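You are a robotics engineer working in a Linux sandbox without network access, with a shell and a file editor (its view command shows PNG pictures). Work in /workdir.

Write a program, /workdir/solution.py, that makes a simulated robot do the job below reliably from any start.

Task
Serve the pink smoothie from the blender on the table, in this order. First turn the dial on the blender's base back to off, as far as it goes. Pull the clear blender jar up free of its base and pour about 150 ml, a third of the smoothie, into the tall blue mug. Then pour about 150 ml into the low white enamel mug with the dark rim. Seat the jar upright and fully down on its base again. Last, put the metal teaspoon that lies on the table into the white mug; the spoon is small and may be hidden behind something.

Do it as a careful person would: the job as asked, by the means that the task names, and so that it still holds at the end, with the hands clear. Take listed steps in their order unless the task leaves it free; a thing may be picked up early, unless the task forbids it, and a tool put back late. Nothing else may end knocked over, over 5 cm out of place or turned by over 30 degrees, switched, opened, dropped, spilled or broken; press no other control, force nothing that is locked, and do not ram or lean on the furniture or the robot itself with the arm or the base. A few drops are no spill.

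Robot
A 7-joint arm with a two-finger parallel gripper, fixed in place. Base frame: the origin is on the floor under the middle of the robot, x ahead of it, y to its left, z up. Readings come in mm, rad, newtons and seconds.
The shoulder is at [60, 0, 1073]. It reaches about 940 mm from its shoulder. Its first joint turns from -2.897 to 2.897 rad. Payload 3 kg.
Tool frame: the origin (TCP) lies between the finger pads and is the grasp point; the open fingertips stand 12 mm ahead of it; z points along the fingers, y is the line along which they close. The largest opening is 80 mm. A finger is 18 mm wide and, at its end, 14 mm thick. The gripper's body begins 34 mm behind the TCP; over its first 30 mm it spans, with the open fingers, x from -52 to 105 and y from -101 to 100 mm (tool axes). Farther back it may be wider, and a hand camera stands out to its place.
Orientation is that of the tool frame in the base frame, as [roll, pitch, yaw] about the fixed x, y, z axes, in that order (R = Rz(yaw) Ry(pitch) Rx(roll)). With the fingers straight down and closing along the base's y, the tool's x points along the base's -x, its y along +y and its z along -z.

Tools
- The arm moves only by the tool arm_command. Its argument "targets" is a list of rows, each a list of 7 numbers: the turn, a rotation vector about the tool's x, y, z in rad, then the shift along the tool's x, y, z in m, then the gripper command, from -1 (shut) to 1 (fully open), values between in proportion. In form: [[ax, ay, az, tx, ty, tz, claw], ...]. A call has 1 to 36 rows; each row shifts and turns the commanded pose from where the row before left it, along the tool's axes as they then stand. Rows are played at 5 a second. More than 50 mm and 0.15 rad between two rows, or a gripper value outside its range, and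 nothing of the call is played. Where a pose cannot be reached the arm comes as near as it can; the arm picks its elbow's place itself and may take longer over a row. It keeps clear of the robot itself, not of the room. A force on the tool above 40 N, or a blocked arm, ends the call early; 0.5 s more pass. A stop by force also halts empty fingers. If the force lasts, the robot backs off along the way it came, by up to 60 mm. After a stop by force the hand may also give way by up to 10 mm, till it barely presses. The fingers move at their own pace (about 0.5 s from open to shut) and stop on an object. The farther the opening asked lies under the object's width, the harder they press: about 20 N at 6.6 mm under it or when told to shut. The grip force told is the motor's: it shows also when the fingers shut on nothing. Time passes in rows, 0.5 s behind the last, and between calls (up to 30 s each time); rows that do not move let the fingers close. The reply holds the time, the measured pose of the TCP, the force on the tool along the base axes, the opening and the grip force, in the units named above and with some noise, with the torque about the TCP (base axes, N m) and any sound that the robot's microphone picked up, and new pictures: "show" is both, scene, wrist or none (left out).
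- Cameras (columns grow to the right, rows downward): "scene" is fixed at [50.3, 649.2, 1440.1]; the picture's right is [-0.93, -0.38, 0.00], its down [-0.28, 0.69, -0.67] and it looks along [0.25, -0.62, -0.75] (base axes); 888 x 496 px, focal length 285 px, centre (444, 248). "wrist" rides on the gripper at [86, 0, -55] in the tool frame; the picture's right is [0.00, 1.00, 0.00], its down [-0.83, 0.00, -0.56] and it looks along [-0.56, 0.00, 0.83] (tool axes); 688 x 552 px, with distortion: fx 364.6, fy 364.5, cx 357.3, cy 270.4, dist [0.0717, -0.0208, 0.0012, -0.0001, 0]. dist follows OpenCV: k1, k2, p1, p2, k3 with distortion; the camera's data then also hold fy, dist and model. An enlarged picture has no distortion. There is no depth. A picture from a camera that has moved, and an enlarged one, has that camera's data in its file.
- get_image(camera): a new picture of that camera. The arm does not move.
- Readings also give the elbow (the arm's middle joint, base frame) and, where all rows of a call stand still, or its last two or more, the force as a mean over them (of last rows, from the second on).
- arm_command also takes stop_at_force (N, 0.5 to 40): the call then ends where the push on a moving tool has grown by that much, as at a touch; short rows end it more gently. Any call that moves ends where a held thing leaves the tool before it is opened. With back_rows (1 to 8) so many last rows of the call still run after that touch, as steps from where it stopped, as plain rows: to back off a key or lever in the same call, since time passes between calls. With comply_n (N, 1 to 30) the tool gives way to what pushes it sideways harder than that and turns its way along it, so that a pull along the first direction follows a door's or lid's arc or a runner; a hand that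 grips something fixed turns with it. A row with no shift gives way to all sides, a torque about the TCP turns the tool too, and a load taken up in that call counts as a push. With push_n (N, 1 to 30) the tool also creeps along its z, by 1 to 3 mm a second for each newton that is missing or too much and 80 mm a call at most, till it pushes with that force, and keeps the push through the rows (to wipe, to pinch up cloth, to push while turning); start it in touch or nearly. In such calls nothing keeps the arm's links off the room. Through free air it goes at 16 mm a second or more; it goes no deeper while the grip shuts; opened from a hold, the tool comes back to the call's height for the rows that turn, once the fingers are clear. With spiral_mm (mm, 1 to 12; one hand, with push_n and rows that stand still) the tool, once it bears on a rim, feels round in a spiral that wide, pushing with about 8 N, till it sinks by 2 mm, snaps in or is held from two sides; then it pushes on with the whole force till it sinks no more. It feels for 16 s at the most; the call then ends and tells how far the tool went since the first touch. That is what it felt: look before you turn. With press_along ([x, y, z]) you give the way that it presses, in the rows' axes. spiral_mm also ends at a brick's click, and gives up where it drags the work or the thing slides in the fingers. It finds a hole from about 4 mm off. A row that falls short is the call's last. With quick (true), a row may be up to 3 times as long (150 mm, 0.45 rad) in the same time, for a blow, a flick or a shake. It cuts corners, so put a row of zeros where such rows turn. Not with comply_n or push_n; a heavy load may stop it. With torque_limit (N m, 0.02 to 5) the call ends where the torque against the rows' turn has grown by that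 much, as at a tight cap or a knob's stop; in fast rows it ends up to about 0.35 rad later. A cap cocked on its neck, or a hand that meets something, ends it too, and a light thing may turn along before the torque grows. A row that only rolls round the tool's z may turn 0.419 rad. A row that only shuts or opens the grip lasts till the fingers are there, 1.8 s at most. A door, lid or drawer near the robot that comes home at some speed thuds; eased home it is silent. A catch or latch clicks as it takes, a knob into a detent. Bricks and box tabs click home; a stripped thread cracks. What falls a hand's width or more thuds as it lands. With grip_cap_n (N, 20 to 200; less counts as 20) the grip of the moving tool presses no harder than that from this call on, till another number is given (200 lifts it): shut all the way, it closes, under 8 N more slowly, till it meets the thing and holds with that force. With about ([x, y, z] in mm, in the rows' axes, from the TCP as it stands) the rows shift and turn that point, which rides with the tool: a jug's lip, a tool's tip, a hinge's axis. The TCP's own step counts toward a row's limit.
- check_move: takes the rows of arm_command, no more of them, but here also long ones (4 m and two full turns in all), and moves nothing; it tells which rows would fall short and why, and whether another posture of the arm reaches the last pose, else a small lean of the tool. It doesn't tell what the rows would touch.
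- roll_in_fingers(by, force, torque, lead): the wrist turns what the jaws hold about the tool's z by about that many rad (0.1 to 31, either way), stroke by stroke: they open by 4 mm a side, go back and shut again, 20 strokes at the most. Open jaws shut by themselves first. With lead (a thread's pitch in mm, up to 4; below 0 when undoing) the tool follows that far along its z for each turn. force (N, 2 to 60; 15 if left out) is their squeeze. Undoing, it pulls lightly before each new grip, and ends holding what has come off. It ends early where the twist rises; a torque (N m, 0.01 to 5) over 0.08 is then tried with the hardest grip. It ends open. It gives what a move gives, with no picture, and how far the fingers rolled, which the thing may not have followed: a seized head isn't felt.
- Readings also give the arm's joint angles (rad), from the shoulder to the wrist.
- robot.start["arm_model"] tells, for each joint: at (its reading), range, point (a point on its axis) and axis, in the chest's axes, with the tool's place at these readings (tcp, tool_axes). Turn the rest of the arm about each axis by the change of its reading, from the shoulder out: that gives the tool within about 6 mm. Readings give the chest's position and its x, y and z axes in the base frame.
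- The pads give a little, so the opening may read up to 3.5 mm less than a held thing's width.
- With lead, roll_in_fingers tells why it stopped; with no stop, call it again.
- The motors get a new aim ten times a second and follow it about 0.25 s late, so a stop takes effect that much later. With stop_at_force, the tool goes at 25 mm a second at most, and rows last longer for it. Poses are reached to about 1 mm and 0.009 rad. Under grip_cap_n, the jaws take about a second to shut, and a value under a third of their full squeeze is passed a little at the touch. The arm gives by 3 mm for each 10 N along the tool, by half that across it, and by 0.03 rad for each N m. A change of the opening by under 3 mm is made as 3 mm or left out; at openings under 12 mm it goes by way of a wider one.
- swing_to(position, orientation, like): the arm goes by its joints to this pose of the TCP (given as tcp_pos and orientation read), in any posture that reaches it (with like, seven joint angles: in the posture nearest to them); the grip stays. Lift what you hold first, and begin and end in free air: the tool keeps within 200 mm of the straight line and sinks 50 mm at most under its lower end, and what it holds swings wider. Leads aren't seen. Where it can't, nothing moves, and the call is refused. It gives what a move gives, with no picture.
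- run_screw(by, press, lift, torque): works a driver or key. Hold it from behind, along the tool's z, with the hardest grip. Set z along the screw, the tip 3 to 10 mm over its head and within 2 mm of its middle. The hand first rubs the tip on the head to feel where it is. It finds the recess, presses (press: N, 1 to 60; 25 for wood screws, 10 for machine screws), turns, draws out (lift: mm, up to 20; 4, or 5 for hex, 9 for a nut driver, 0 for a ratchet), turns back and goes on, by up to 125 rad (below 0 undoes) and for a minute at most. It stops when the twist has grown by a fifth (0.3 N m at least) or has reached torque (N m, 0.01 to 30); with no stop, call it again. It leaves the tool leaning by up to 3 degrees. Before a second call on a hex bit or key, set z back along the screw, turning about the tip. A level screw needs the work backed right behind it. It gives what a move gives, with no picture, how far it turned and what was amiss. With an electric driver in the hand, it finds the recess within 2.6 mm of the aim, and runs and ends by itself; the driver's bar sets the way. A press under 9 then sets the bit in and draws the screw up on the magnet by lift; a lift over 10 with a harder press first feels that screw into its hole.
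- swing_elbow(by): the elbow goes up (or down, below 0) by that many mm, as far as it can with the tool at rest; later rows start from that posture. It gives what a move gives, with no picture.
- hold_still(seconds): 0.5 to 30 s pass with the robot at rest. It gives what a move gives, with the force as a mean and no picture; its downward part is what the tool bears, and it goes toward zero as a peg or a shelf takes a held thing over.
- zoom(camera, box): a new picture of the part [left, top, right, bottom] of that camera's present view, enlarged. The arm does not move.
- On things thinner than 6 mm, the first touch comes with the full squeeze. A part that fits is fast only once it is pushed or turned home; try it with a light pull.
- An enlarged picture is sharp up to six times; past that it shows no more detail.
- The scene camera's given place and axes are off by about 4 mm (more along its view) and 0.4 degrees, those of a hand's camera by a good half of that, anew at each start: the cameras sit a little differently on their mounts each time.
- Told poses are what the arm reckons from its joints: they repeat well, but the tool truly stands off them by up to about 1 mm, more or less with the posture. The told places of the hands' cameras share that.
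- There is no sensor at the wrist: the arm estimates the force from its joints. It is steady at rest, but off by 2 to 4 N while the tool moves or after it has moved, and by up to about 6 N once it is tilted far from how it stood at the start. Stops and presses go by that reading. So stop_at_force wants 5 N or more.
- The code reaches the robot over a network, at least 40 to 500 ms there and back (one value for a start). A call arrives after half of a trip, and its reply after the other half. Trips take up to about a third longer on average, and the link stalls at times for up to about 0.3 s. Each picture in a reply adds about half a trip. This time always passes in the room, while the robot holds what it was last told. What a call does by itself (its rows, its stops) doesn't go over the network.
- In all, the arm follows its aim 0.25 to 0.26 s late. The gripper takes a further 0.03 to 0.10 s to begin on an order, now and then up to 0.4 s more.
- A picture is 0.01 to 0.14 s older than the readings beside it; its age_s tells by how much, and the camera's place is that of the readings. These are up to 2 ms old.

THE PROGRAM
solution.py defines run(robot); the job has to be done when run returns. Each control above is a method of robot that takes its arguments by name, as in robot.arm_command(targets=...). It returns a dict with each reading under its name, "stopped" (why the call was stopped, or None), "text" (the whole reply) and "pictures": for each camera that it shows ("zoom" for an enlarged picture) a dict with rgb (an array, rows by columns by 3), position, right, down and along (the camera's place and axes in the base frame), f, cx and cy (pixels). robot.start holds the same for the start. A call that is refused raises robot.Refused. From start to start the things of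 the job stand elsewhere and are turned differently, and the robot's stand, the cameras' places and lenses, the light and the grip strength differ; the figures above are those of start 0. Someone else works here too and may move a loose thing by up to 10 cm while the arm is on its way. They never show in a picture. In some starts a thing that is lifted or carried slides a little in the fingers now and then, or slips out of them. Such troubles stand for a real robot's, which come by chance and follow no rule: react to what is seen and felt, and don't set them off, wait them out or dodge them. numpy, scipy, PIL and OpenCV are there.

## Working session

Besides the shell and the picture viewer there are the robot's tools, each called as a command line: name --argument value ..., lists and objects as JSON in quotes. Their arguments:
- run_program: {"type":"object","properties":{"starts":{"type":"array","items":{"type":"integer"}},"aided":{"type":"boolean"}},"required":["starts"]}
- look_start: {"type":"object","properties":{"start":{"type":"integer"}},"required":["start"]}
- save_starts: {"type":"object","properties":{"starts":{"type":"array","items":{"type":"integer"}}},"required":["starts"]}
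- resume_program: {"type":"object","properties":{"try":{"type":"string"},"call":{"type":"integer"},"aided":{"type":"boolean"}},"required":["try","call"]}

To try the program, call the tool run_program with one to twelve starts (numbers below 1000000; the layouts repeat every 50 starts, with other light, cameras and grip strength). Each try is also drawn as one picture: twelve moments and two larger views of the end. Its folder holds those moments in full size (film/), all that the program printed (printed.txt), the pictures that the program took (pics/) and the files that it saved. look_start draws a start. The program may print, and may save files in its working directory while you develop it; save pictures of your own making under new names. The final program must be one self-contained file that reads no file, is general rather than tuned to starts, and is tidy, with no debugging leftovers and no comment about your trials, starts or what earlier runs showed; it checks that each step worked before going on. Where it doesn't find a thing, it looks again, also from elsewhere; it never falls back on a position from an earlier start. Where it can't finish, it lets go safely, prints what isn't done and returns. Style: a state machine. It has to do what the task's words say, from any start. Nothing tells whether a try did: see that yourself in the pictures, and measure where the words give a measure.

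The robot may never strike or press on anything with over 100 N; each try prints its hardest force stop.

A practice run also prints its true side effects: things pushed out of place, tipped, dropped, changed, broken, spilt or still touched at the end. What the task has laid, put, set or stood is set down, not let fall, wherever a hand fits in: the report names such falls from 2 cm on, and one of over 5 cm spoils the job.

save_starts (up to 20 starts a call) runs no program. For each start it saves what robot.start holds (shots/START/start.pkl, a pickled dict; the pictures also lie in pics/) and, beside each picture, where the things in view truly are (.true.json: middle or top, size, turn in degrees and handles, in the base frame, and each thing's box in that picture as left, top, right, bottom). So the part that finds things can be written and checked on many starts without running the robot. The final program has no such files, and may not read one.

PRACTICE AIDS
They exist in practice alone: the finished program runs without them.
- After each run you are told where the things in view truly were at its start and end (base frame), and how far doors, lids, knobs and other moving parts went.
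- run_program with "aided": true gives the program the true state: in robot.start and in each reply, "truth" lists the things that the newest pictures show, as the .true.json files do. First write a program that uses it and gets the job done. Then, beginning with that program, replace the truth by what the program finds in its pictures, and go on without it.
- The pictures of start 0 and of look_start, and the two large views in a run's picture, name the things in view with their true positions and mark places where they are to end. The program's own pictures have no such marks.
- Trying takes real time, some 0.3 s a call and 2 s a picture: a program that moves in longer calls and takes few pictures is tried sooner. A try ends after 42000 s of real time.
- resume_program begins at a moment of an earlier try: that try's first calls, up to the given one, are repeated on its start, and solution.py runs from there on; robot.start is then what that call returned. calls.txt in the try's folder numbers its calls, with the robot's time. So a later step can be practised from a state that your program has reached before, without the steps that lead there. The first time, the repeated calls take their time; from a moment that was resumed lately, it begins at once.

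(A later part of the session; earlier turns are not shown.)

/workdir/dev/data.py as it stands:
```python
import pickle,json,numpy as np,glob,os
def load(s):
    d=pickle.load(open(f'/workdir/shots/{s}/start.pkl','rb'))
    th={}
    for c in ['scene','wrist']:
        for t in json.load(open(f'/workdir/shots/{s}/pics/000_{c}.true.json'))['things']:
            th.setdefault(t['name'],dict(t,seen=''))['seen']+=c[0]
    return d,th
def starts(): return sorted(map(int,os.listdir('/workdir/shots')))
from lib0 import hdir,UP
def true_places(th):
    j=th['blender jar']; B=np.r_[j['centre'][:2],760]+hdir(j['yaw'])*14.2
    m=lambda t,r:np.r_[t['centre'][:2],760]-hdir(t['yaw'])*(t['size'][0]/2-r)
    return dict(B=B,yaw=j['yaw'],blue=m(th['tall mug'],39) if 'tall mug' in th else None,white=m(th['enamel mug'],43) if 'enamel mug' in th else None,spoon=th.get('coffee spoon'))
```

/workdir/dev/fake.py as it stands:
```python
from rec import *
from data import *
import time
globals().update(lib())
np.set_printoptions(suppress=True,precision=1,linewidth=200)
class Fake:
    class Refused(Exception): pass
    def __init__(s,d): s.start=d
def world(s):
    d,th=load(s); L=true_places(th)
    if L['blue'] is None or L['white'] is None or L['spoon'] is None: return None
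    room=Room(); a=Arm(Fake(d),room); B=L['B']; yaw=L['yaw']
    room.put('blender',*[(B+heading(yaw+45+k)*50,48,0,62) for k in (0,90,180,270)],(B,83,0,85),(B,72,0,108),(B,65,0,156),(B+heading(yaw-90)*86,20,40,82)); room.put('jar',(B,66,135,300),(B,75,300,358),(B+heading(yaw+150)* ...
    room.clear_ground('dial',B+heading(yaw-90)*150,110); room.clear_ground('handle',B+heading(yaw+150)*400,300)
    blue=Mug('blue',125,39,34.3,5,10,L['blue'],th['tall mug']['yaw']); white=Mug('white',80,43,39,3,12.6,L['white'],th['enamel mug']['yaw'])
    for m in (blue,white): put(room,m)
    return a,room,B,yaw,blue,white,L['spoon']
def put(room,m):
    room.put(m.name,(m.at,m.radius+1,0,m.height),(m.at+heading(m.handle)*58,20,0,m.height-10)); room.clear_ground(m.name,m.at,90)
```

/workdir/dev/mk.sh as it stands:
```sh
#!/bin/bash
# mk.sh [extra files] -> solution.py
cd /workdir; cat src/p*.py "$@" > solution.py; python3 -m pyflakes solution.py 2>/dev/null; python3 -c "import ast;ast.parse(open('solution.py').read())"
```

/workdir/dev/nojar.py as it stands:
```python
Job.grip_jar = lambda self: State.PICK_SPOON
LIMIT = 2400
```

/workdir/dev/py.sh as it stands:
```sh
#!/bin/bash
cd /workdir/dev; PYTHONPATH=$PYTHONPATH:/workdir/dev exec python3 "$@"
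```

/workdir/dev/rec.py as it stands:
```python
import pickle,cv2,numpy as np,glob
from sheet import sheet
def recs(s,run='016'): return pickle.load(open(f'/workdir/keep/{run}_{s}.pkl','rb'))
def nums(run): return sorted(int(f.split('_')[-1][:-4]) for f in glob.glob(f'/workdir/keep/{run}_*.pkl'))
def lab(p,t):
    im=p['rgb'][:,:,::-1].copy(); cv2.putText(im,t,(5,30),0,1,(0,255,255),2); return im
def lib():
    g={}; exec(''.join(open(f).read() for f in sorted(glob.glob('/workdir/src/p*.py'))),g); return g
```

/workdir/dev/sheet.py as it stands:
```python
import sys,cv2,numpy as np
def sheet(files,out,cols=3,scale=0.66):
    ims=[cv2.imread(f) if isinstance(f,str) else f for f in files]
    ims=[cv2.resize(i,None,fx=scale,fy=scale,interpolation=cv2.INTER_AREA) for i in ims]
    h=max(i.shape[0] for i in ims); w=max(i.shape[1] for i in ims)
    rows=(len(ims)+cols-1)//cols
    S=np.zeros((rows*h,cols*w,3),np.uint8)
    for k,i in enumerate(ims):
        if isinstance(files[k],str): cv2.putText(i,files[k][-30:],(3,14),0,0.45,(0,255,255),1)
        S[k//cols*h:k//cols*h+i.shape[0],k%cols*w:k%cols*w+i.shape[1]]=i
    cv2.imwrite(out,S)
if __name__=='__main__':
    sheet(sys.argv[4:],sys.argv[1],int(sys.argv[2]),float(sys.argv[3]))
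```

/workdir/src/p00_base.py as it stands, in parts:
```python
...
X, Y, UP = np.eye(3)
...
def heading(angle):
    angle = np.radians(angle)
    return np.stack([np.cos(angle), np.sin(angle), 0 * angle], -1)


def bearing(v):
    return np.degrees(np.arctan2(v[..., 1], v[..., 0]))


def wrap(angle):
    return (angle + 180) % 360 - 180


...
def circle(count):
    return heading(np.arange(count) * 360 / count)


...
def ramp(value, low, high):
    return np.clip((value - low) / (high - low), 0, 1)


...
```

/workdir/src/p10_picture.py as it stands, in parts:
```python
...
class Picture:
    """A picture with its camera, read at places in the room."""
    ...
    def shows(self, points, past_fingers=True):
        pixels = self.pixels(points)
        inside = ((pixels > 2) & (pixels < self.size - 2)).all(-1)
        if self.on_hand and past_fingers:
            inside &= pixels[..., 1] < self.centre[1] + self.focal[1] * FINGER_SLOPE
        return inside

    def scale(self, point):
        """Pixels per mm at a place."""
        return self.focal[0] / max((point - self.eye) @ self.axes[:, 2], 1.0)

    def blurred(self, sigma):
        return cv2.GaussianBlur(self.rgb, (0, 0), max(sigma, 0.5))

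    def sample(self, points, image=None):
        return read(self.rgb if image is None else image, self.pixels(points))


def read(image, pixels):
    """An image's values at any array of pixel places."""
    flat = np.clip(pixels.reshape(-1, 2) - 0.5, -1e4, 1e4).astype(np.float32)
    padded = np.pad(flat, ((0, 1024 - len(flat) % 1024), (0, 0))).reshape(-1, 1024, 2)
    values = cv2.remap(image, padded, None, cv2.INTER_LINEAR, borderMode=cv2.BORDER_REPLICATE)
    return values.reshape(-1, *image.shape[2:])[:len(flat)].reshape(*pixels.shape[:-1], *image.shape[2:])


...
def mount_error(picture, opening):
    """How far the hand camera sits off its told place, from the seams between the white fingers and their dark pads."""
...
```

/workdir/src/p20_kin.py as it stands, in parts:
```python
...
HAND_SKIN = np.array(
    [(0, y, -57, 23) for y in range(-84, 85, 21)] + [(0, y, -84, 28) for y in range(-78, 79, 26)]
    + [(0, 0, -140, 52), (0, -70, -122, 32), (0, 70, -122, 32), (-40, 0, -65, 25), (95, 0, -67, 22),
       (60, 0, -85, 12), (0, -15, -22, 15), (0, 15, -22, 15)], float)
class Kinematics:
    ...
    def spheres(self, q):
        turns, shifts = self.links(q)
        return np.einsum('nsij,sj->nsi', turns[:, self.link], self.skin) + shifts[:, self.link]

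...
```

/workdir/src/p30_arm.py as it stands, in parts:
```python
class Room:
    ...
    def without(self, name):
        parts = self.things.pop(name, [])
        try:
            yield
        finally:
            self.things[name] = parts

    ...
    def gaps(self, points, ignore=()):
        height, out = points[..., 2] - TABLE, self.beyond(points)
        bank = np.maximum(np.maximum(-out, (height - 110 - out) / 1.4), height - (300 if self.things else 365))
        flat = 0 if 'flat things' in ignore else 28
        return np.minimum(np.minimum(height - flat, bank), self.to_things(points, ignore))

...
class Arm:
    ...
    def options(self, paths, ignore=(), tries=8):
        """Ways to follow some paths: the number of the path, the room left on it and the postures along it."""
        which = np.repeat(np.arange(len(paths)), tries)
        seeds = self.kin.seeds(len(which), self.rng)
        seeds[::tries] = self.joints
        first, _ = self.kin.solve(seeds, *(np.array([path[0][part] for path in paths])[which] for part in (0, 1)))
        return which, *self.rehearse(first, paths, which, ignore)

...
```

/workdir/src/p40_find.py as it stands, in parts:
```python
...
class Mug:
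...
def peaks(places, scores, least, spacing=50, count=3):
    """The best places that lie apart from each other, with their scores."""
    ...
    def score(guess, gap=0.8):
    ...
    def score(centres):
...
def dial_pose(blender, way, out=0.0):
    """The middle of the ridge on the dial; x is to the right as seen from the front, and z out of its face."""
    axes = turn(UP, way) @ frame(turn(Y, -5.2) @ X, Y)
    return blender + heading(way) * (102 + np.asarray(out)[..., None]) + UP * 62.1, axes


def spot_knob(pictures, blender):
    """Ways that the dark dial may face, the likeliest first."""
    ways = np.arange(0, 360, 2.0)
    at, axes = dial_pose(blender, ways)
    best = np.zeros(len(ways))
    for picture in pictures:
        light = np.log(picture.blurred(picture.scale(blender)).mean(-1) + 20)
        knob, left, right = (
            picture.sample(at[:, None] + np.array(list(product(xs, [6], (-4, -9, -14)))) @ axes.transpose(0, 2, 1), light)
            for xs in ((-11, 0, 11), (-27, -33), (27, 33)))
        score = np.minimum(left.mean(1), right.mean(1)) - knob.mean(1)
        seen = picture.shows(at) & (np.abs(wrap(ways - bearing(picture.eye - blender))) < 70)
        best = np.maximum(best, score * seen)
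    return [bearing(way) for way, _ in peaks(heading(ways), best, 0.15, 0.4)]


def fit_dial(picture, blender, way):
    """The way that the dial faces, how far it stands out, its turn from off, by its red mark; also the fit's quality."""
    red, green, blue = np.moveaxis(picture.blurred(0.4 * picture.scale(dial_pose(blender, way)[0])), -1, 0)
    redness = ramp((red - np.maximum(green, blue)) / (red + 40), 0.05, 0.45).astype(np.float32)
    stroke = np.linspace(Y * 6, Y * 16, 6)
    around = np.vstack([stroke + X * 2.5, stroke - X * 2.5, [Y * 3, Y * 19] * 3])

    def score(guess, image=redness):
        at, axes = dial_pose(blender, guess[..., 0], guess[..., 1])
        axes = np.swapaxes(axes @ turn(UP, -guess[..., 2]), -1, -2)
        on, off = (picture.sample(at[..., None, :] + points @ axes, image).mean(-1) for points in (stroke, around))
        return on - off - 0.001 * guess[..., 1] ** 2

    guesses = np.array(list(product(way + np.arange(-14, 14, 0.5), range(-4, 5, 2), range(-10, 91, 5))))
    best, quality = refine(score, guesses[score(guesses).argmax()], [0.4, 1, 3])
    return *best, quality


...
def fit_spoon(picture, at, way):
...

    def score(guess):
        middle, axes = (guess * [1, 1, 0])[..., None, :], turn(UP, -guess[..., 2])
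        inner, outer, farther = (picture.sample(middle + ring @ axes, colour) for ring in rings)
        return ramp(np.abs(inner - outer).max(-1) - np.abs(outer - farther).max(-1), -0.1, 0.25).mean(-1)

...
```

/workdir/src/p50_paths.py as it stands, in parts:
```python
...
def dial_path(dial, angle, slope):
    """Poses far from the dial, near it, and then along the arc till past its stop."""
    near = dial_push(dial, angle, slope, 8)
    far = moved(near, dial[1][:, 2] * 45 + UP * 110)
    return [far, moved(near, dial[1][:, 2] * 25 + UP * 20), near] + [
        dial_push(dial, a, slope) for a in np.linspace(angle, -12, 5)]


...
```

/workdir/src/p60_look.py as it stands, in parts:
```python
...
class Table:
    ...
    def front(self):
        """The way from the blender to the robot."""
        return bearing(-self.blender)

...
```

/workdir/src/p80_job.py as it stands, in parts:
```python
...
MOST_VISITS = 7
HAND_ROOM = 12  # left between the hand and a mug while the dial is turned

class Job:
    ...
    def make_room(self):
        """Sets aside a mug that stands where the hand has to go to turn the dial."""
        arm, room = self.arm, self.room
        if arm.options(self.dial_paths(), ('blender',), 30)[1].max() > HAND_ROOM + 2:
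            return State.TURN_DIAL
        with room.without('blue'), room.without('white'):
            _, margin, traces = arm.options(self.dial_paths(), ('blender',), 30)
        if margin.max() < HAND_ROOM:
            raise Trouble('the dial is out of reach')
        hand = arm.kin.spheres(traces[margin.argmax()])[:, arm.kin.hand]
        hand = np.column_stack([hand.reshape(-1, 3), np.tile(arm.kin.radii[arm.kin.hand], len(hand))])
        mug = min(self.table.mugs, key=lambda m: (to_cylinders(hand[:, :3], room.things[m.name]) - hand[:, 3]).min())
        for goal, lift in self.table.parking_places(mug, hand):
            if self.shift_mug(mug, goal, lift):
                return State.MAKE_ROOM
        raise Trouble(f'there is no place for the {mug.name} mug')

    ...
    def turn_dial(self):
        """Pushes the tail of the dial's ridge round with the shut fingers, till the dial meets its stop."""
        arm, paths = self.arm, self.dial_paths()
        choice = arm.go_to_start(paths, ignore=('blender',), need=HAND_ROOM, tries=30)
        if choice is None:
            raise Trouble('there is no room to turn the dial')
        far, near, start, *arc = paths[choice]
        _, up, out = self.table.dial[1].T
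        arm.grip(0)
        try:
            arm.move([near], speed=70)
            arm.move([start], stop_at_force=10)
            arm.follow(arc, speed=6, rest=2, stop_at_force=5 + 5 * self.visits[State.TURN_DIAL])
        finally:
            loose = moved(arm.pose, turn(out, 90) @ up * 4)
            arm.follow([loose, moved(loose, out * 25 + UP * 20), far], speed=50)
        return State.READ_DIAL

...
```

```bash
cd /workdir; cut -c1-190 runs/018_start0/log.txt | head -90
```

```text
== FIND_BLENDER 0.0
  #1 get_image t-1.0 real1 cpu0.2 blender_guesses<find_blender<g
  #2 get_image t-1.0 real2 cpu0.0 blender_guesses<find_blender<g
  #3 swing_to t2.4 real6 cpu0.3 qerr 0.06
  #4 zoom t-1.0 real7 cpu0.0 look_at_blender<g<find_blender
  #5 swing_to t5.1 real11 cpu0.1 qerr 0.02
  #6 zoom t-1.0 real12 cpu0.0 look_at_blender<g<find_blender
   > look_at_blender (True, array([486., 510., 760.]), array([491.4, 498.6, 760. ]), np.float64(449.275151678447), [np.float64(136.0), np.float64(-80.00000000000003)], np.float64(-21.0000000
== FIND_MUGS 5.1
  #7 swing_to t7.5 real16 cpu0.5 qerr 0.04
  #8 get_image t-1.0 real18 cpu0.0 overviews<search<find_mug
  #9 swing_to t10.0 real22 cpu0.2 qerr 0.04
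  #10 get_image t-1.0 real23 cpu0.0 overviews<search<find_mug
  #11 swing_to t12.9 real28 cpu0.2 qerr 0.01
  #12 get_image t-1.0 real29 cpu0.0 overviews<search<find_mug
  #13 swing_to t17.9 real39 cpu2.1 qerr 0.03
  #14 swing_to t20.1 real43 cpu0.0 qerr 0.02
  #15 get_image t-1.0 real44 cpu0.0 look_at_mug<g<<lambda>
  #16 zoom t-1.0 real45 cpu0.1 look_at_mug<g<<lambda>
   > look_at_mug (True, 'white', array([322.9, 636.2, 760. ]), array([322.9, 636.8, 760. ]), np.float64(89.0), array([1.4, 0.8, 0. ]))
  #17 swing_to t25.7 real57 cpu2.2 qerr 0.01
  #18 get_image t-1.0 real58 cpu0.0 look_at_mug<g<<lambda>
  #19 zoom t-1.0 real60 cpu0.2 look_at_mug<g<<lambda>
   > look_at_mug (True, 'blue', array([343.9, 291.5, 760. ]), array([341.7, 289.3, 760. ]), np.float64(167.0), array([-2.4, -2. ,  0. ]))
== READ_DIAL 25.7
  #20 swing_to t28.8 real65 cpu0.3 qerr 0.05
  #21 zoom t-1.0 real65 cpu0.0 read_dial<g<read_dial
  #22 swing_to t31.5 real70 cpu0.4 qerr 0.02
  #23 swing_to t34.2 real75 cpu0.0 qerr 0.04
  #24 zoom t-1.0 real76 cpu0.0 read_dial<g<read_dial
   > read_dial (np.float64(56.33802229946886), array([504.9, 398.1, 822.1]), 60.0)
== MAKE_ROOM 34.2
  #25 swing_to t37.2 real81 cpu0.4 qerr 0.01
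  #26 swing_to t38.5 real84 cpu0.0 qerr 0.00
  #27 get_image t-1.0 real85 cpu0.0 look_at_mug<g<find_mug
  #28 zoom t-1.0 real86 cpu0.2 look_at_mug<g<find_mug
   > look_at_mug (True, 'blue', array([341.7, 289.3, 760. ]), array([342.7, 291.5, 760. ]), np.float64(169.0), array([-1.5,  0.2,  0. ]))
   > parking_places [(array([ 64., -88.,   0.]), 12), (array([ -8., -96.,   0.]), 19), (array([-64.,  80.,   0.]), 19)]
  #29 swing_to t42.3 real94 cpu1.8 qerr 0.02
  #30 zoom t-1.0 real95 cpu0.0 shift_mug<make_room<g
  #31 arm_command t43.7 real98 cpu0.0 rows3 p[379.  299.5 903.9] F[-1.9 -1.1  0. ] w30.4
  #32 arm_command t45.2 real100 cpu0.0 rows1 p[379.  299.7 880.2] F[-1.9 -1.1  0.7] w30.4
  #33 arm_command t46.4 real103 cpu0.0 rows2 p[378.8 299.9 880.4] F[-2.3  0.6  1. ] w5.8
  #34 arm_command t47.4 real106 cpu0.0 rows2 p[378.5 298.8 892. ] F[-1.4 -2.  -3.1] w5.8
  #35 arm_command t49.4 real116 cpu0.0 rows7 p[443.4 211.9 891.8] F[-0.6 -0.9 -2.7] w5.8
  #36 arm_command t50.5 real124 cpu0.0 rows1 p[442.4 212.9 880.5] F[-1.5 -0.6  2.1] w5.8
  #37 arm_command t52.5 real131 cpu0.0 rows2 p[442.2 212.7 880.7] F[-1.9  0.  -0.2] w29.8
  #38 arm_command t53.9 real133 cpu0.0 rows4 p[441.7 211.8 948.7] F[-0.2 -0.1  0.2] w29.8
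  #39 swing_to t55.5 real136 cpu0.3 qerr 0.01
  #40 get_image t-1.0 real137 cpu0.0 look_at_mug<g<find_mug
  #41 zoom t-1.0 real138 cpu0.2 look_at_mug<g<find_mug
   > look_at_mug (True, 'blue', array([406.7, 203.5, 760. ]), array([405.6, 202.1, 760. ]), np.float64(167.0), array([-2.6, -2.5,  0. ]))
== MAKE_ROOM 55.5
  #42 swing_to t57.2 real141 cpu0.4 qerr 0.01
  #43 get_image t-1.0 real142 cpu0.0 look_at_mug<g<find_mug
  #44 zoom t-1.0 real143 cpu0.2 look_at_mug<g<find_mug
   > look_at_mug (True, 'blue', array([405.6, 202.1, 760. ]), array([405.5, 202.1, 760. ]), np.float64(167.0), array([-2.7, -2.5,  0. ]))
   > parking_places [(array([8., 0., 0.]), 12), (array([ -48., -104.,    0.]), 19), (array([200.,   0.,   0.]), 12)]
  #45 swing_to t60.7 real149 cpu1.7 qerr 0.02
  #46 zoom t-1.0 real150 cpu0.0 shift_mug<make_room<g
  #47 arm_command t62.1 real152 cpu0.0 rows3 p[441.2 219.3 903.8] F[-1.4 -0.3 -0.4] w29.8
  #48 arm_command t63.6 real155 cpu0.0 rows1 p[440.9 218.9 880.4] F[-2.1 -1.1 -0.6] w29.8
  #49 arm_command t64.8 real159 cpu0.0 rows2 p[440.8 218.9 880.5] F[-2.6  0.  -0.9] w5.4
  #50 arm_command t65.8 real165 cpu0.0 rows2 p[440.4 218.5 892.3] F[-1.4  0.  -2.9] w5.4
  #51 arm_command t66.6 real169 cpu0.0 rows1 p[447.  218.5 890.8] F[-0.2  0.2 -3.2] w5.4
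  #52 arm_command t67.7 real176 cpu0.0 rows1 p[447.6 217.8 880.8] F[-1.1  0.2 -1.2] w5.4
  #53 arm_command t68.8 real182 cpu0.0 rows2 p[447.6 217.6 879.9] F[-1.1 -0.3 -0.8] w30.4
  #54 arm_command t70.2 real184 cpu0.0 rows4 p[447.1 217.6 949.8] F[-2.7 -0.5 -1.7] w30.4
  #55 swing_to t71.9 real187 cpu0.3 qerr 0.01
  #56 get_image t-1.0 real188 cpu0.0 look_at_mug<g<find_mug
  #57 zoom t-1.0 real189 cpu0.2 look_at_mug<g<find_mug
   > look_at_mug (True, 'blue', array([413.5, 202.1, 760. ]), array([415.2, 202.2, 760. ]), np.float64(171.50000000000003), array([-1.1, -0.1,  0. ]))
== MAKE_ROOM 71.9
  #58 swing_to t73.6 real192 cpu0.5 qerr 0.00
  #59 get_image t-1.0 real193 cpu0.0 look_at_mug<g<find_mug
  #60 zoom t-1.0 real194 cpu0.2 look_at_mug<g<find_mug
   > look_at_mug (True, 'blue', array([415.2, 202.2, 760. ]), array([413.1, 199.7, 760. ]), np.float64(169.0), array([-3.3, -2.6,  0. ]))
   > parking_places [(array([0., 0., 0.]), 12), (array([ -56., -104.,    0.]), 19), (array([192.,   0.,   0.]), 12)]
  #61 swing_to t77.2 real201 cpu1.5 qerr 0.00
  #62 zoom t-1.0 real202 cpu0.0 shift_mug<make_room<g
  #63 arm_command t78.5 real204 cpu0.0 rows3 p[448.7 218.3 903.8] F[-1.1  0.1  0.7] w30.4
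  #64 arm_command t80.1 real206 cpu0.0 rows1 p[447.7 218.1 879.9] F[-0.7  1.5 -0.5] w30.4
  #65 arm_command t81.2 real211 cpu0.0 rows2 p[447.6 218.3 880.2] F[-1.3  2.2  0.4] w5.1
  #66 arm_command t82.2 real217 cpu0.0 rows2 p[449.6 217.9 892.5] F[-1.1 -0.8 -3.5] w5.1
  #67 arm_command t83.0 real221 cpu0.0 rows1 p[445.6 216.4 891.6] F[-0.4 -0.8 -3.5] w5.1
  #68 arm_command t84.1 real229 cpu0.0 rows1 p[446.8 215.8 880.4] F[1.7 0.  3.2] w5.1
  #69 arm_command t85.7 real238 cpu0.0 rows2 p[446.6 215.8 880.7] F[-0.7  0.5  0.5] w30.1
  #70 arm_command t87.1 real241 cpu0.0 rows4 p[446.  215.7 948.5] F[-1.8 -0.9 -0.3] w30.1
  #71 swing_to t88.8 real244 cpu0.3 qerr 0.01
  #72 get_image t-1.0 real245 cpu0.0 look_at_mug<g<find_mug
```

```bash
cd /workdir; cat > dev/p3.py <<'E'
from fake import *
import sys
for s in map(int,sys.argv[1:]):
    a,room,B,yaw,blue,white,sp=world(s)
    for ang,out in ((60,0),(56,0),(60,-2),(3,0)):
      with room.without('blue'),room.without('white'):
        paths=[dial_path(dial_pose(B,yaw-90,out),ang,sl) for sl in (48,55)]
        wh,m,tr=a.options(paths,('blender',),30); k=m.argmax()
        b=a.kin.spheres(tr[k]); r=a.kin.radii; h=a.kin.hand
        g=room.gaps(b[:,h],('blender',))-r[h]; g2=room.gaps(b[:,~h])-r[~h]
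        print(s,ang,out,[m[wh==i].max().round(1) for i in (0,1)],'hand',g.min().round(1),np.unravel_index(g.argmin(),g.shape),HAND_SKIN[g.min(0).argmin()],'arm',g2.min().round(1))
E
dev/py.sh p3.py 0 1 5; grep -v '^  #' runs/018_start1/log.txt | cut -c1-200 | head -20
```

```text
0 60 0 [np.float64(-0.4), np.float64(12.9)] hand 12.9 (np.int64(7), np.int64(20)) [ 95.   0. -67.  22.] arm 21.1
0 56 0 [np.float64(-0.4), np.float64(12.9)] hand 12.9 (np.int64(7), np.int64(20)) [ 95.   0. -67.  22.] arm 46.1
0 60 -2 [np.float64(-0.4), np.float64(12.9)] hand 12.9 (np.int64(7), np.int64(20)) [ 95.   0. -67.  22.] arm 96.0
0 3 0 [np.float64(-0.4), np.float64(12.9)] hand 12.9 (np.int64(7), np.int64(20)) [ 95.   0. -67.  22.] arm 16.5
1 60 0 [np.float64(-0.4), np.float64(12.9)] hand 12.9 (np.int64(7), np.int64(20)) [ 95.   0. -67.  22.] arm 56.4
1 56 0 [np.float64(-0.4), np.float64(12.9)] hand 12.9 (np.int64(7), np.int64(20)) [ 95.   0. -67.  22.] arm 48.2
1 60 -2 [np.float64(-0.4), np.float64(12.9)] hand 12.9 (np.int64(7), np.int64(20)) [ 95.   0. -67.  22.] arm 93.4
1 3 0 [np.float64(-0.4), np.float64(12.9)] hand 12.9 (np.int64(7), np.int64(20)) [ 95.   0. -67.  22.] arm 91.9
5 60 0 [np.float64(-0.4), np.float64(12.9)] hand 12.9 (np.int64(7), np.int64(20)) [ 95.   0. -67.  22.] arm 31.5
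5 56 0 [np.float64(-0.4), np.float64(12.9)] hand 12.9 (np.int64(7), np.int64(20)) [ 95.   0. -67.  22.] arm 36.1
5 60 -2 [np.float64(-0.4), np.float64(12.9)] hand 12.9 (np.int64(7), np.int64(20)) [ 95.   0. -67.  22.] arm 88.4
5 3 0 [np.float64(-0.4), np.float64(12.9)] hand 12.9 (np.int64(7), np.int64(20)) [ 95.   0. -67.  22.] arm 89.0
== FIND_BLENDER 0.0
   > look_at_blender (True, array([486., 432., 760.]), array([490.4, 448.7, 760. ]), np.float64(458.6343704634448), [np.float64(140.0)], np.float64(-22.000000000000018), array([ 0.3, -1.3,  0. ]))
== FIND_MUGS 6.2
   > look_at_mug (True, 'white', array([322.5, 569. , 760. ]), array([323.6, 569.8, 760. ]), np.float64(155.5), array([0.1, 0.5, 0. ]))
   > look_at_mug (True, 'blue', array([448.6, 280.6, 760. ]), array([448.6, 281. , 760. ]), np.float64(-62.00000000000002), array([ 0.5, -0.3,  0. ]))
== READ_DIAL 28.6
READ_DIAL: the dial is not in sight
== FIND_BLENDER 32.9
   > look_at_blender (True, array([490.4, 448.7, 760. ]), array([490.4, 448.9, 760. ]), np.float64(457.3174807077347), [np.float64(-86.0), np.float64(-19.999999999999993), np.float64(132.0)], np.float
== FIND_MUGS 41.5
   > look_at_mug (True, 'white', array([323.6, 569.8, 760. ]), array([323.8, 569.8, 760. ]), np.float64(156.0), array([0.3, 0.6, 0. ]))
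   > look_at_mug (True, 'blue', array([448.6, 281. , 760. ]), array([448.9, 280.7, 760. ]), np.float64(-62.00000000000002), array([ 0.7, -0.7,  0. ]))
== READ_DIAL 51.6
   > read_dial (np.float64(59.94892812252256), array([505. , 349.8, 822.1]), 60.0)
== MAKE_ROOM 54.0
   > look_at_mug (True, 'blue', array([448.9, 280.7, 760. ]), array([447.3, 278.8, 760. ]), np.float64(-59.5), array([-0.9, -2.6,  0. ]))
   > parking_places [(array([-160.,  -16.,    0.]), 12), (array([-128.,  -88.,    0.]), 12), (array([ -48., -120.,    0.]), 19)]
   > look_at_mug (True, 'blue', array([287.3, 262.8, 760. ]), array([290.7, 264.1, 760. ]), np.float64(-64.0), array([ 0.2, -0.4,  0. ]))
== MAKE_ROOM 76.0
   > look_at_mug (True, 'blue', array([290.7, 264.1, 760. ]), array([291.3, 263.8, 760. ]), np.float64(-64.5), array([ 0.9, -0.7,  0. ]))
```

```bash
cd /workdir; cat >> dev/rec.py <<'E'
def rr(run,s):
    out=[]
    with open(glob.glob(f'/workdir/runs/{run:03d}_start{s}/rec.pkl')[0],'rb') as f:
        while True:
            try: r=pickle.load(f)
            except EOFError: break
            r['pic']['rgb']=cv2.imdecode(r['pic']['rgb'],1)[...,::-1].copy(); out.append(r)
    return out
def rs(run): return sorted(int(f.split('start')[-1]) for f in glob.glob(f'/workdir/runs/{run:03d}_start*'))
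E
cat > dev/show.py <<'E'
# show.py run cols scale start:n,n,n ...
from rec import *
import sys
run,cols,sc=int(sys.argv[1]),int(sys.argv[2]),float(sys.argv[3]); ims=[]
for a in sys.argv[4:]:
    s,ns=a.split(':'); R=rr(run,s)
    for n in ns.split(','):
        ims+=[lab(r['pic'],f"{s}#{r['n']}") for r in R if (n.isdigit() and r['n']==int(n)) or n in r['who']]
sheet(ims,'../tmp/a.jpg',cols,sc)
E
dev/py.sh show.py 18 3 .7 0:4,6,24 1:look_at_blender 5:4,6
```

```text
(no output)
```

View /workdir/tmp/a.jpg

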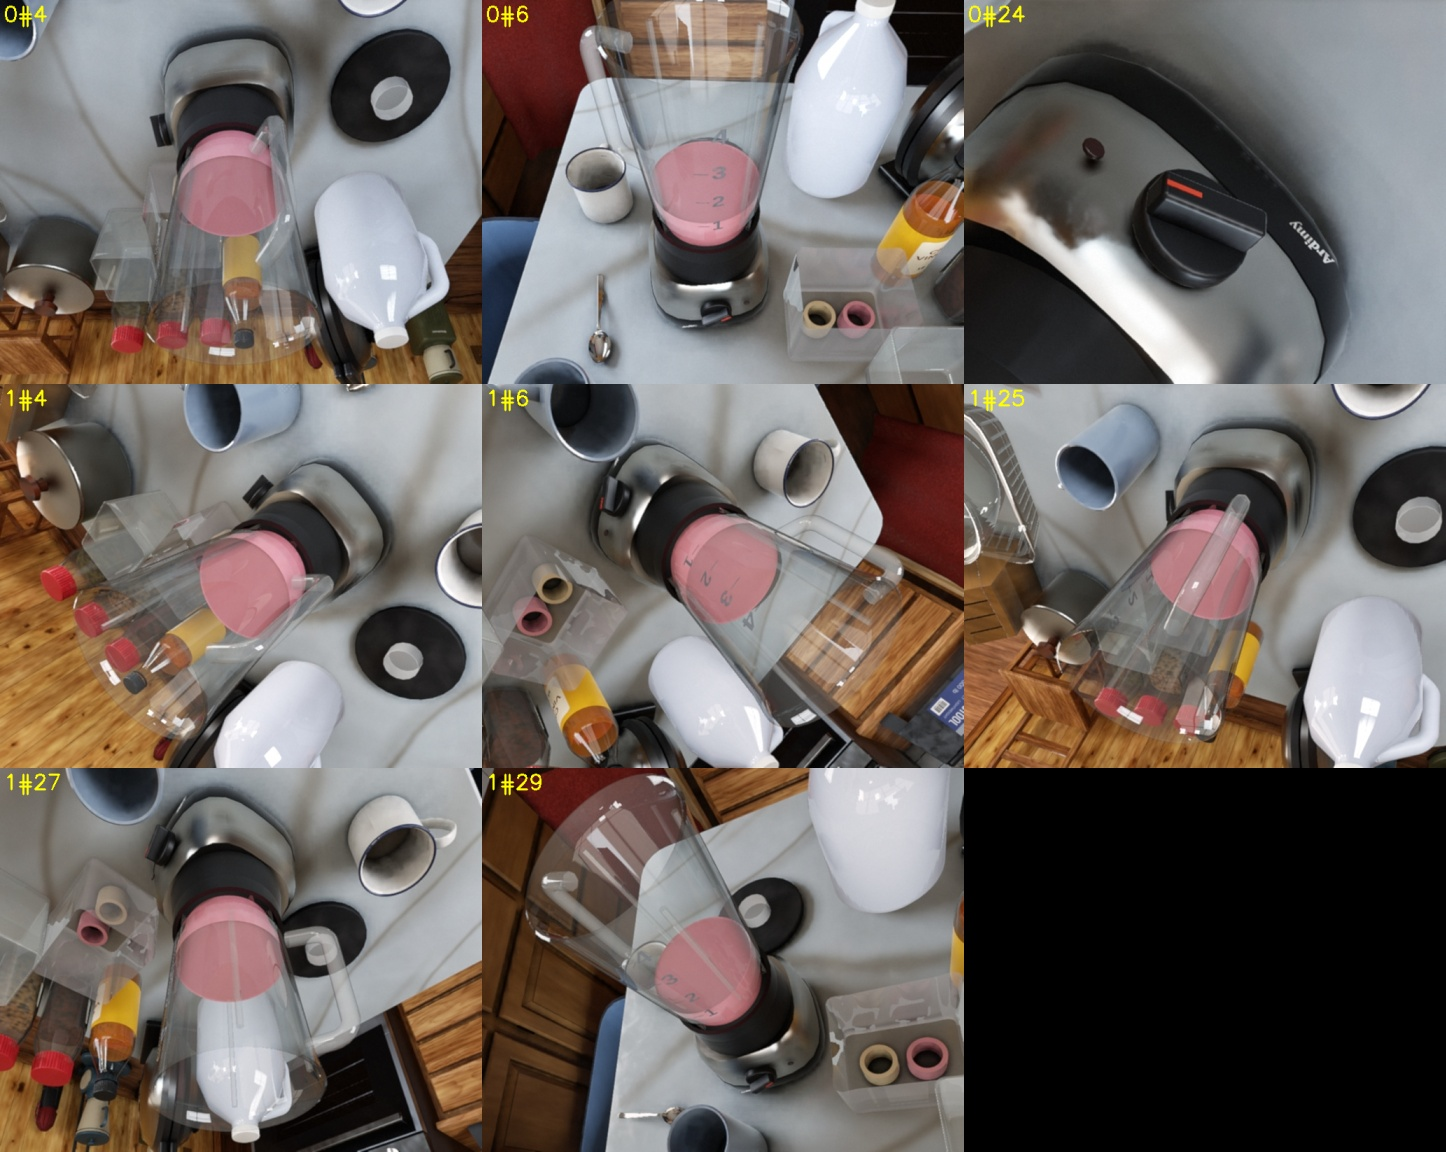

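```bash
cd /workdir; python3 - <<'E'
s=open('src/p40_find.py').read()
a=s.index('def spot_knob'); b=s.index('def fit_dial')
s=s[:a]+'''def redness(rgb):
    red, green, blue = np.moveaxis(rgb, -1, 0)
    return ramp((red - np.maximum(green, blue)) / (red + 40), 0.05, 0.45).astype(np.float32)


def spot_knob(pictures, blender):
    """Ways that the dial may face, the likeliest first: it is dark from every side and has a red mark in front."""
    ways = np.arange(0, 360, 2.0)
    at, axes = dial_pose(blender, ways)
    knob = np.vstack([circle(12) * radius - UP * 13 for radius in (5, 13)])
    face = np.vstack([circle(36) * radius for radius in (8, 11, 14)])
    knob, face = (at[:, None] + points @ axes.transpose(0, 2, 1) for points in (knob, face))
    dark, views, red = np.zeros(len(ways)), np.full(len(ways), 0.5), np.zeros(len(ways))
    for picture in pictures:
        colour = picture.blurred(0.4 * picture.scale(blender))
        askew = np.where(picture.shows(at), np.abs(wrap(ways - bearing(picture.eye - blender))), 180)
        darkness = ramp(picture.sample(knob, colour).mean(-1), 90, 50).mean(1)
        dark, views = dark + darkness * (askew < 105), views + (askew < 105)
        red = np.maximum(red, picture.sample(face, redness(colour)).max(1) * (askew < 75))
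    return [bearing(way) for way, _ in peaks(heading(ways), dark / views * (0.5 + red), 0.15, 0.4)]


'''+s[b:]
s=s.replace('''    red, green, blue = np.moveaxis(picture.blurred(0.4 * picture.scale(dial_pose(blender, way)[0])), -1, 0)
    redness = ramp((red - np.maximum(green, blue)) / (red + 40), 0.05, 0.45).astype(np.float32)
''','''    red = redness(picture.blurred(0.4 * picture.scale(dial_pose(blender, way)[0])))
''').replace("    def score(guess, image=redness):","    def score(guess):").replace("points @ axes, image).mean(-1) for points in (stroke, around))","points @ axes, red).mean(-1) for points in (stroke, around))")
open('src/p40_find.py','w').write(s)
s=open('src/p80_job.py').read()
s=s.replace("('blender',), 30)","NEAR_DIAL, 30)").replace("ignore=('blender',), need","ignore=NEAR_DIAL, need")
s=s.replace("HAND_ROOM = 12","NEAR_DIAL = 'blender', 'flat things'  # what the hand comes close to while it turns the dial\nHAND_ROOM = 12")
s=s.replace("        if margin.max() < HAND_ROOM:\n","        if margin.max() < HAND_ROOM + 2:\n")
open('src/p80_job.py','w').write(s)
E
cat > dev/v13.py <<'E'
from rec import *
G=lib(); globals().update(G)
from data import true_places
np.set_printoptions(suppress=True,precision=2,linewidth=200)
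pk=G['peaks']
def spy(*a,**k):
    r=pk(*a,**k); spy.q=np.array([q for _,q in r]); return r
G['peaks']=spy
for s in nums('017'):
    D={t:(p,T) for t,p,T in recs(s,'017')}; T=D['scene'][1]; L=true_places(T); E=mount_error(Picture(D['over0'][0]),80)
    P=lambda t:Picture(D[t][0],True,E)
    print(s,wrap(np.array(spot_knob([P('over0z'),P('over-65z'),P('over65z')],L['B']))-L['yaw']+90),spy.q)
import sys
for run in map(int,sys.argv[1:]):
  for s in rs(run):
    R=rr(run,s); V=[Picture(r['pic'],True,r['mount']) for r in R if 'look_at_blender' in r['who']]; B=R[-1]['blender']
    j=[r['truth']['blender jar'] for r in R if 'blender jar' in r['truth']][0]
    print(run,s,wrap(np.array(spot_knob(V[:2],B))-j['yaw']+90),spy.q)
E
dev/py.sh v13.py 18
```

```text
1 [   0.   60. -144.] [0.95 0.31 0.23]
2 [ 2. 68. 44.] [0.85 0.25 0.16]
3 [ 8. 66. 32.] [0.82 0.31 0.22]
4 [14. 52. 76.] [0.84 0.34 0.31]
5 [10. 70. 94.] [0.8  0.32 0.24]
7 [ 2. 66. 42.] [0.97 0.3  0.23]
11 [12. 68. 44.] [0.84 0.36 0.28]
12 [   8.   56. -116.] [0.72 0.33 0.29]
13 [12. 54. 78.] [0.83 0.38 0.33]
19 [ 2. 64. 40.] [0.97 0.34 0.29]
22 [  12.   54. -116.] [0.86 0.37 0.32]
29 [ 0. 64. 40.] [0.88 0.31 0.29]
18 0 [ 2. 48.] [0.84 0.2 ]
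18 1 [ 2. 48.] [0.96 0.28]
18 5 [10. 42. 66.] [0.78 0.31 0.21]
```

```bash
cd /workdir; sed -i 's/np.arange(-14, 14, 0.5)/np.arange(-24, 24, 0.5)/' src/p40_find.py; dev/mk.sh dev/spy.py dev/nojar.py; cat > dev/lg.sh <<'E'
#!/bin/bash
# lg.sh run start [width] : log without the plain calls
grep -v -E '^  #[0-9]+ (swing_to|get_image|zoom|arm_command|hold_still)[^|]*$' /workdir/runs/$(printf %03d $1)_start$2/log.txt | sed -e 's/np.float64(\([-0-9]*\.[0-9]\)[0-9]*)/\1/g' -e 's/array(\(\[[^]]*\]\))/\1/g' -e 's/,  */, /g' -e 's/\[  */[/g' -e 's/, 760\. *\]/]/g' | cut -c1-${3:-170}
E
chmod +x dev/lg.sh
```

```text
(no output)
```

run_program --starts '[0,1,5,9]' --aided true

```text
start 0: the program ran to its end; ended at 155 s after 92 calls; force stops 0; side effects: none; picture: runs/019_start0/film.png
truly, at the start (base frame, mm): blender dial middle [502.0, 413.0, 821.0], turned to 60.0 degrees (shut 0.0, open 60.0); blender jar middle [476.0, 498.0, 1006.0], turned 8.0 degrees; tall mug middle [325.0, 295.0, 823.0], turned 169.0 degrees; enamel mug middle [322.0, 652.0, 800.0], turned 88.0 degrees; coffee spoon middle [341.0, 433.0, 767.0], turned -81.0 degrees
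truly, at the end (base frame, mm): blender dial middle [502.0, 413.0, 821.0], turned to 0.0 degrees (shut 0.0, open 60.0); blender jar middle [476.0, 498.0, 1006.0], turned 8.0 degrees; tall mug middle [325.0, 294.0, 823.0], turned 173.0 degrees; enamel mug middle [323.0, 652.0, 800.0], turned 88.0 degrees; coffee spoon middle [339.0, 647.0, 820.0], turned -169.0 degrees; blender lid middle [485.0, 710.0, 777.0], turned 0.0 degrees; cordless blender middle [490.0, 500.0, 838.0], turned 8.0 degrees; white cap middle [685.0, 715.0, 1029.0], turned 20.0 degrees; gallon jug middle [680.0, 727.0, 891.0], turned 20.0 degrees
truly, parts that move: blender dial turns from 0 (shut) to 60 (open) degrees: 60 at the start, -0 to 60 on the way, 0 at the end

start 1: the program ran to its end; ended at 136 s after 112 calls; force stops 0; side effects: none; picture: runs/019_start1/film.png
truly, at the start (base frame, mm): blender dial middle [502.0, 363.0, 821.0], turned to 60.0 degrees (shut 0.0, open 60.0); blender jar middle [476.0, 448.0, 1006.0], turned 8.0 degrees; tall mug middle [457.0, 264.0, 823.0], turned -63.0 degrees; enamel mug middle [309.0, 576.0, 800.0], turned 155.0 degrees; coffee spoon middle [300.0, 346.0, 767.0], turned -7.0 degrees; casserole lid middle [535.0, -35.0, 919.0], turned 0.0 degrees; glass casserole middle [535.0, -35.0, 828.0], turned 0.0 degrees; small pot lid middle [785.0, 125.0, 893.0], turned 0.0 degrees; ribbed baking dish middle [540.0, -55.0, 799.0], turned 2.0 degrees; red cap middle [872.0, 250.0, 935.0], turned 0.0 degrees
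truly, at the end (base frame, mm): blender dial middle [502.0, 363.0, 821.0], turned to 60.0 degrees (shut 0.0, open 60.0); blender jar middle [476.0, 448.0, 1006.0], turned 8.0 degrees; tall mug middle [512.0, 256.0, 823.0], turned -62.0 degrees; enamel mug middle [309.0, 576.0, 800.0], turned 155.0 degrees; coffee spoon middle [300.0, 346.0, 767.0], turned -7.0 degrees; casserole lid middle [535.0, -35.0, 919.0], turned 0.0 degrees; cordless blender middle [490.0, 450.0, 838.0], turned 8.0 degrees; clear bag middle [665.0, 375.0, 808.0]; glass casserole middle [535.0, -35.0, 828.0], turned 0.0 degrees; napkin ring middle [639.0, 375.0, 777.0], turned 0.0 degrees; clear wrap middle [336.0, 50.0, 763.0], its own corners [[254.0, -50.0, 760.0], [387.0, -68.0, 761.0], [419.0, 149.0, 760.0], [284.0, 168.0, 762.0]], 97% lying open; small pot lid middle [785.0, 125.0, 893.0], turned 0.0 degrees; lid middle [765.0, 465.0, 988.0], turned 50.0 degrees; clear food tub middle [753.0, 272.0, 820.0], turned 0.0 degrees; napkin ring middle [691.0, 375.0, 777.0], turned 0.0 degrees; ribbed baking dish middle [540.0, -55.0, 799.0], turned 2.0 degrees
truly, parts that move: blender dial turns from 0 (shut) to 60 (open) degrees: 60 at the start, 60 to 60 on the way, 60 at the end

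start 5: the program ran to its end; ended at 128 s after 68 calls; force stops 0; side effects: none; picture: runs/019_start5/film.png
truly, at the start (base frame, mm): blender dial middle [502.0, 463.0, 821.0], turned to 60.0 degrees (shut 0.0, open 60.0); blender jar middle [476.0, 548.0, 1006.0], turned 8.0 degrees; tall mug middle [284.0, 317.0, 823.0], turned 4.0 degrees; enamel mug middle [264.0, 678.0, 800.0], turned -72.0 degrees; blender seat top [490.0, 550.0, 895.0], turned 8.0 degrees; coffee spoon middle [264.0, 528.0, 767.0], turned -48.0 degrees
truly, at the end (base frame, mm): blender dial middle [502.0, 463.0, 821.0], turned to 0.0 degrees (shut 0.0, open 60.0); blender jar middle [476.0, 548.0, 1006.0], turned 8.0 degrees; tall mug middle [284.0, 317.0, 823.0], turned 4.0 degrees; enamel mug middle [264.0, 678.0, 800.0], turned -72.0 degrees; blender seat top [490.0, 550.0, 895.0], turned 8.0 degrees; coffee spoon middle [271.0, 711.0, 820.0], turned -118.0 degrees; cordless blender middle [490.0, 550.0, 838.0], turned 8.0 degrees; blender lid middle [485.0, 760.0, 777.0], turned 0.0 degrees
truly, parts that move: blender dial turns from 0 (shut) to 60 (open) degrees: 60 at the start, -0 to 60 on the way, 0 at the end

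start 9: the program ran to its end; ended at 143 s after 86 calls; force stops 0; side effects: none; picture: runs/019_start9/film.png
truly, at the start (base frame, mm): blender dial middle [502.0, 363.0, 821.0], turned to 60.0 degrees (shut 0.0, open 60.0); blender jar middle [476.0, 448.0, 1006.0], turned 8.0 degrees; tall mug middle [405.0, 263.0, 823.0], turned -155.0 degrees; enamel mug middle [296.0, 584.0, 800.0], turned -71.0 degrees; coffee spoon middle [272.0, 471.0, 767.0], turned 174.0 degrees
truly, at the end (base frame, mm): blender dial middle [502.0, 363.0, 821.0], turned to 0.0 degrees (shut 0.0, open 60.0); blender jar middle [476.0, 448.0, 1006.0], turned 8.0 degrees; tall mug middle [405.0, 265.0, 823.0], turned -157.0 degrees; enamel mug middle [296.0, 584.0, 800.0], turned -71.0 degrees; coffee spoon middle [272.0, 471.0, 767.0], turned 174.0 degrees; cordless blender middle [490.0, 450.0, 838.0], turned 8.0 degrees; blender lid middle [485.0, 660.0, 777.0], turned 0.0 degrees
truly, parts that move: blender dial turns from 0 (shut) to 60 (open) degrees: 60 at the start, -0 to 60 on the way, 0 at the end
```

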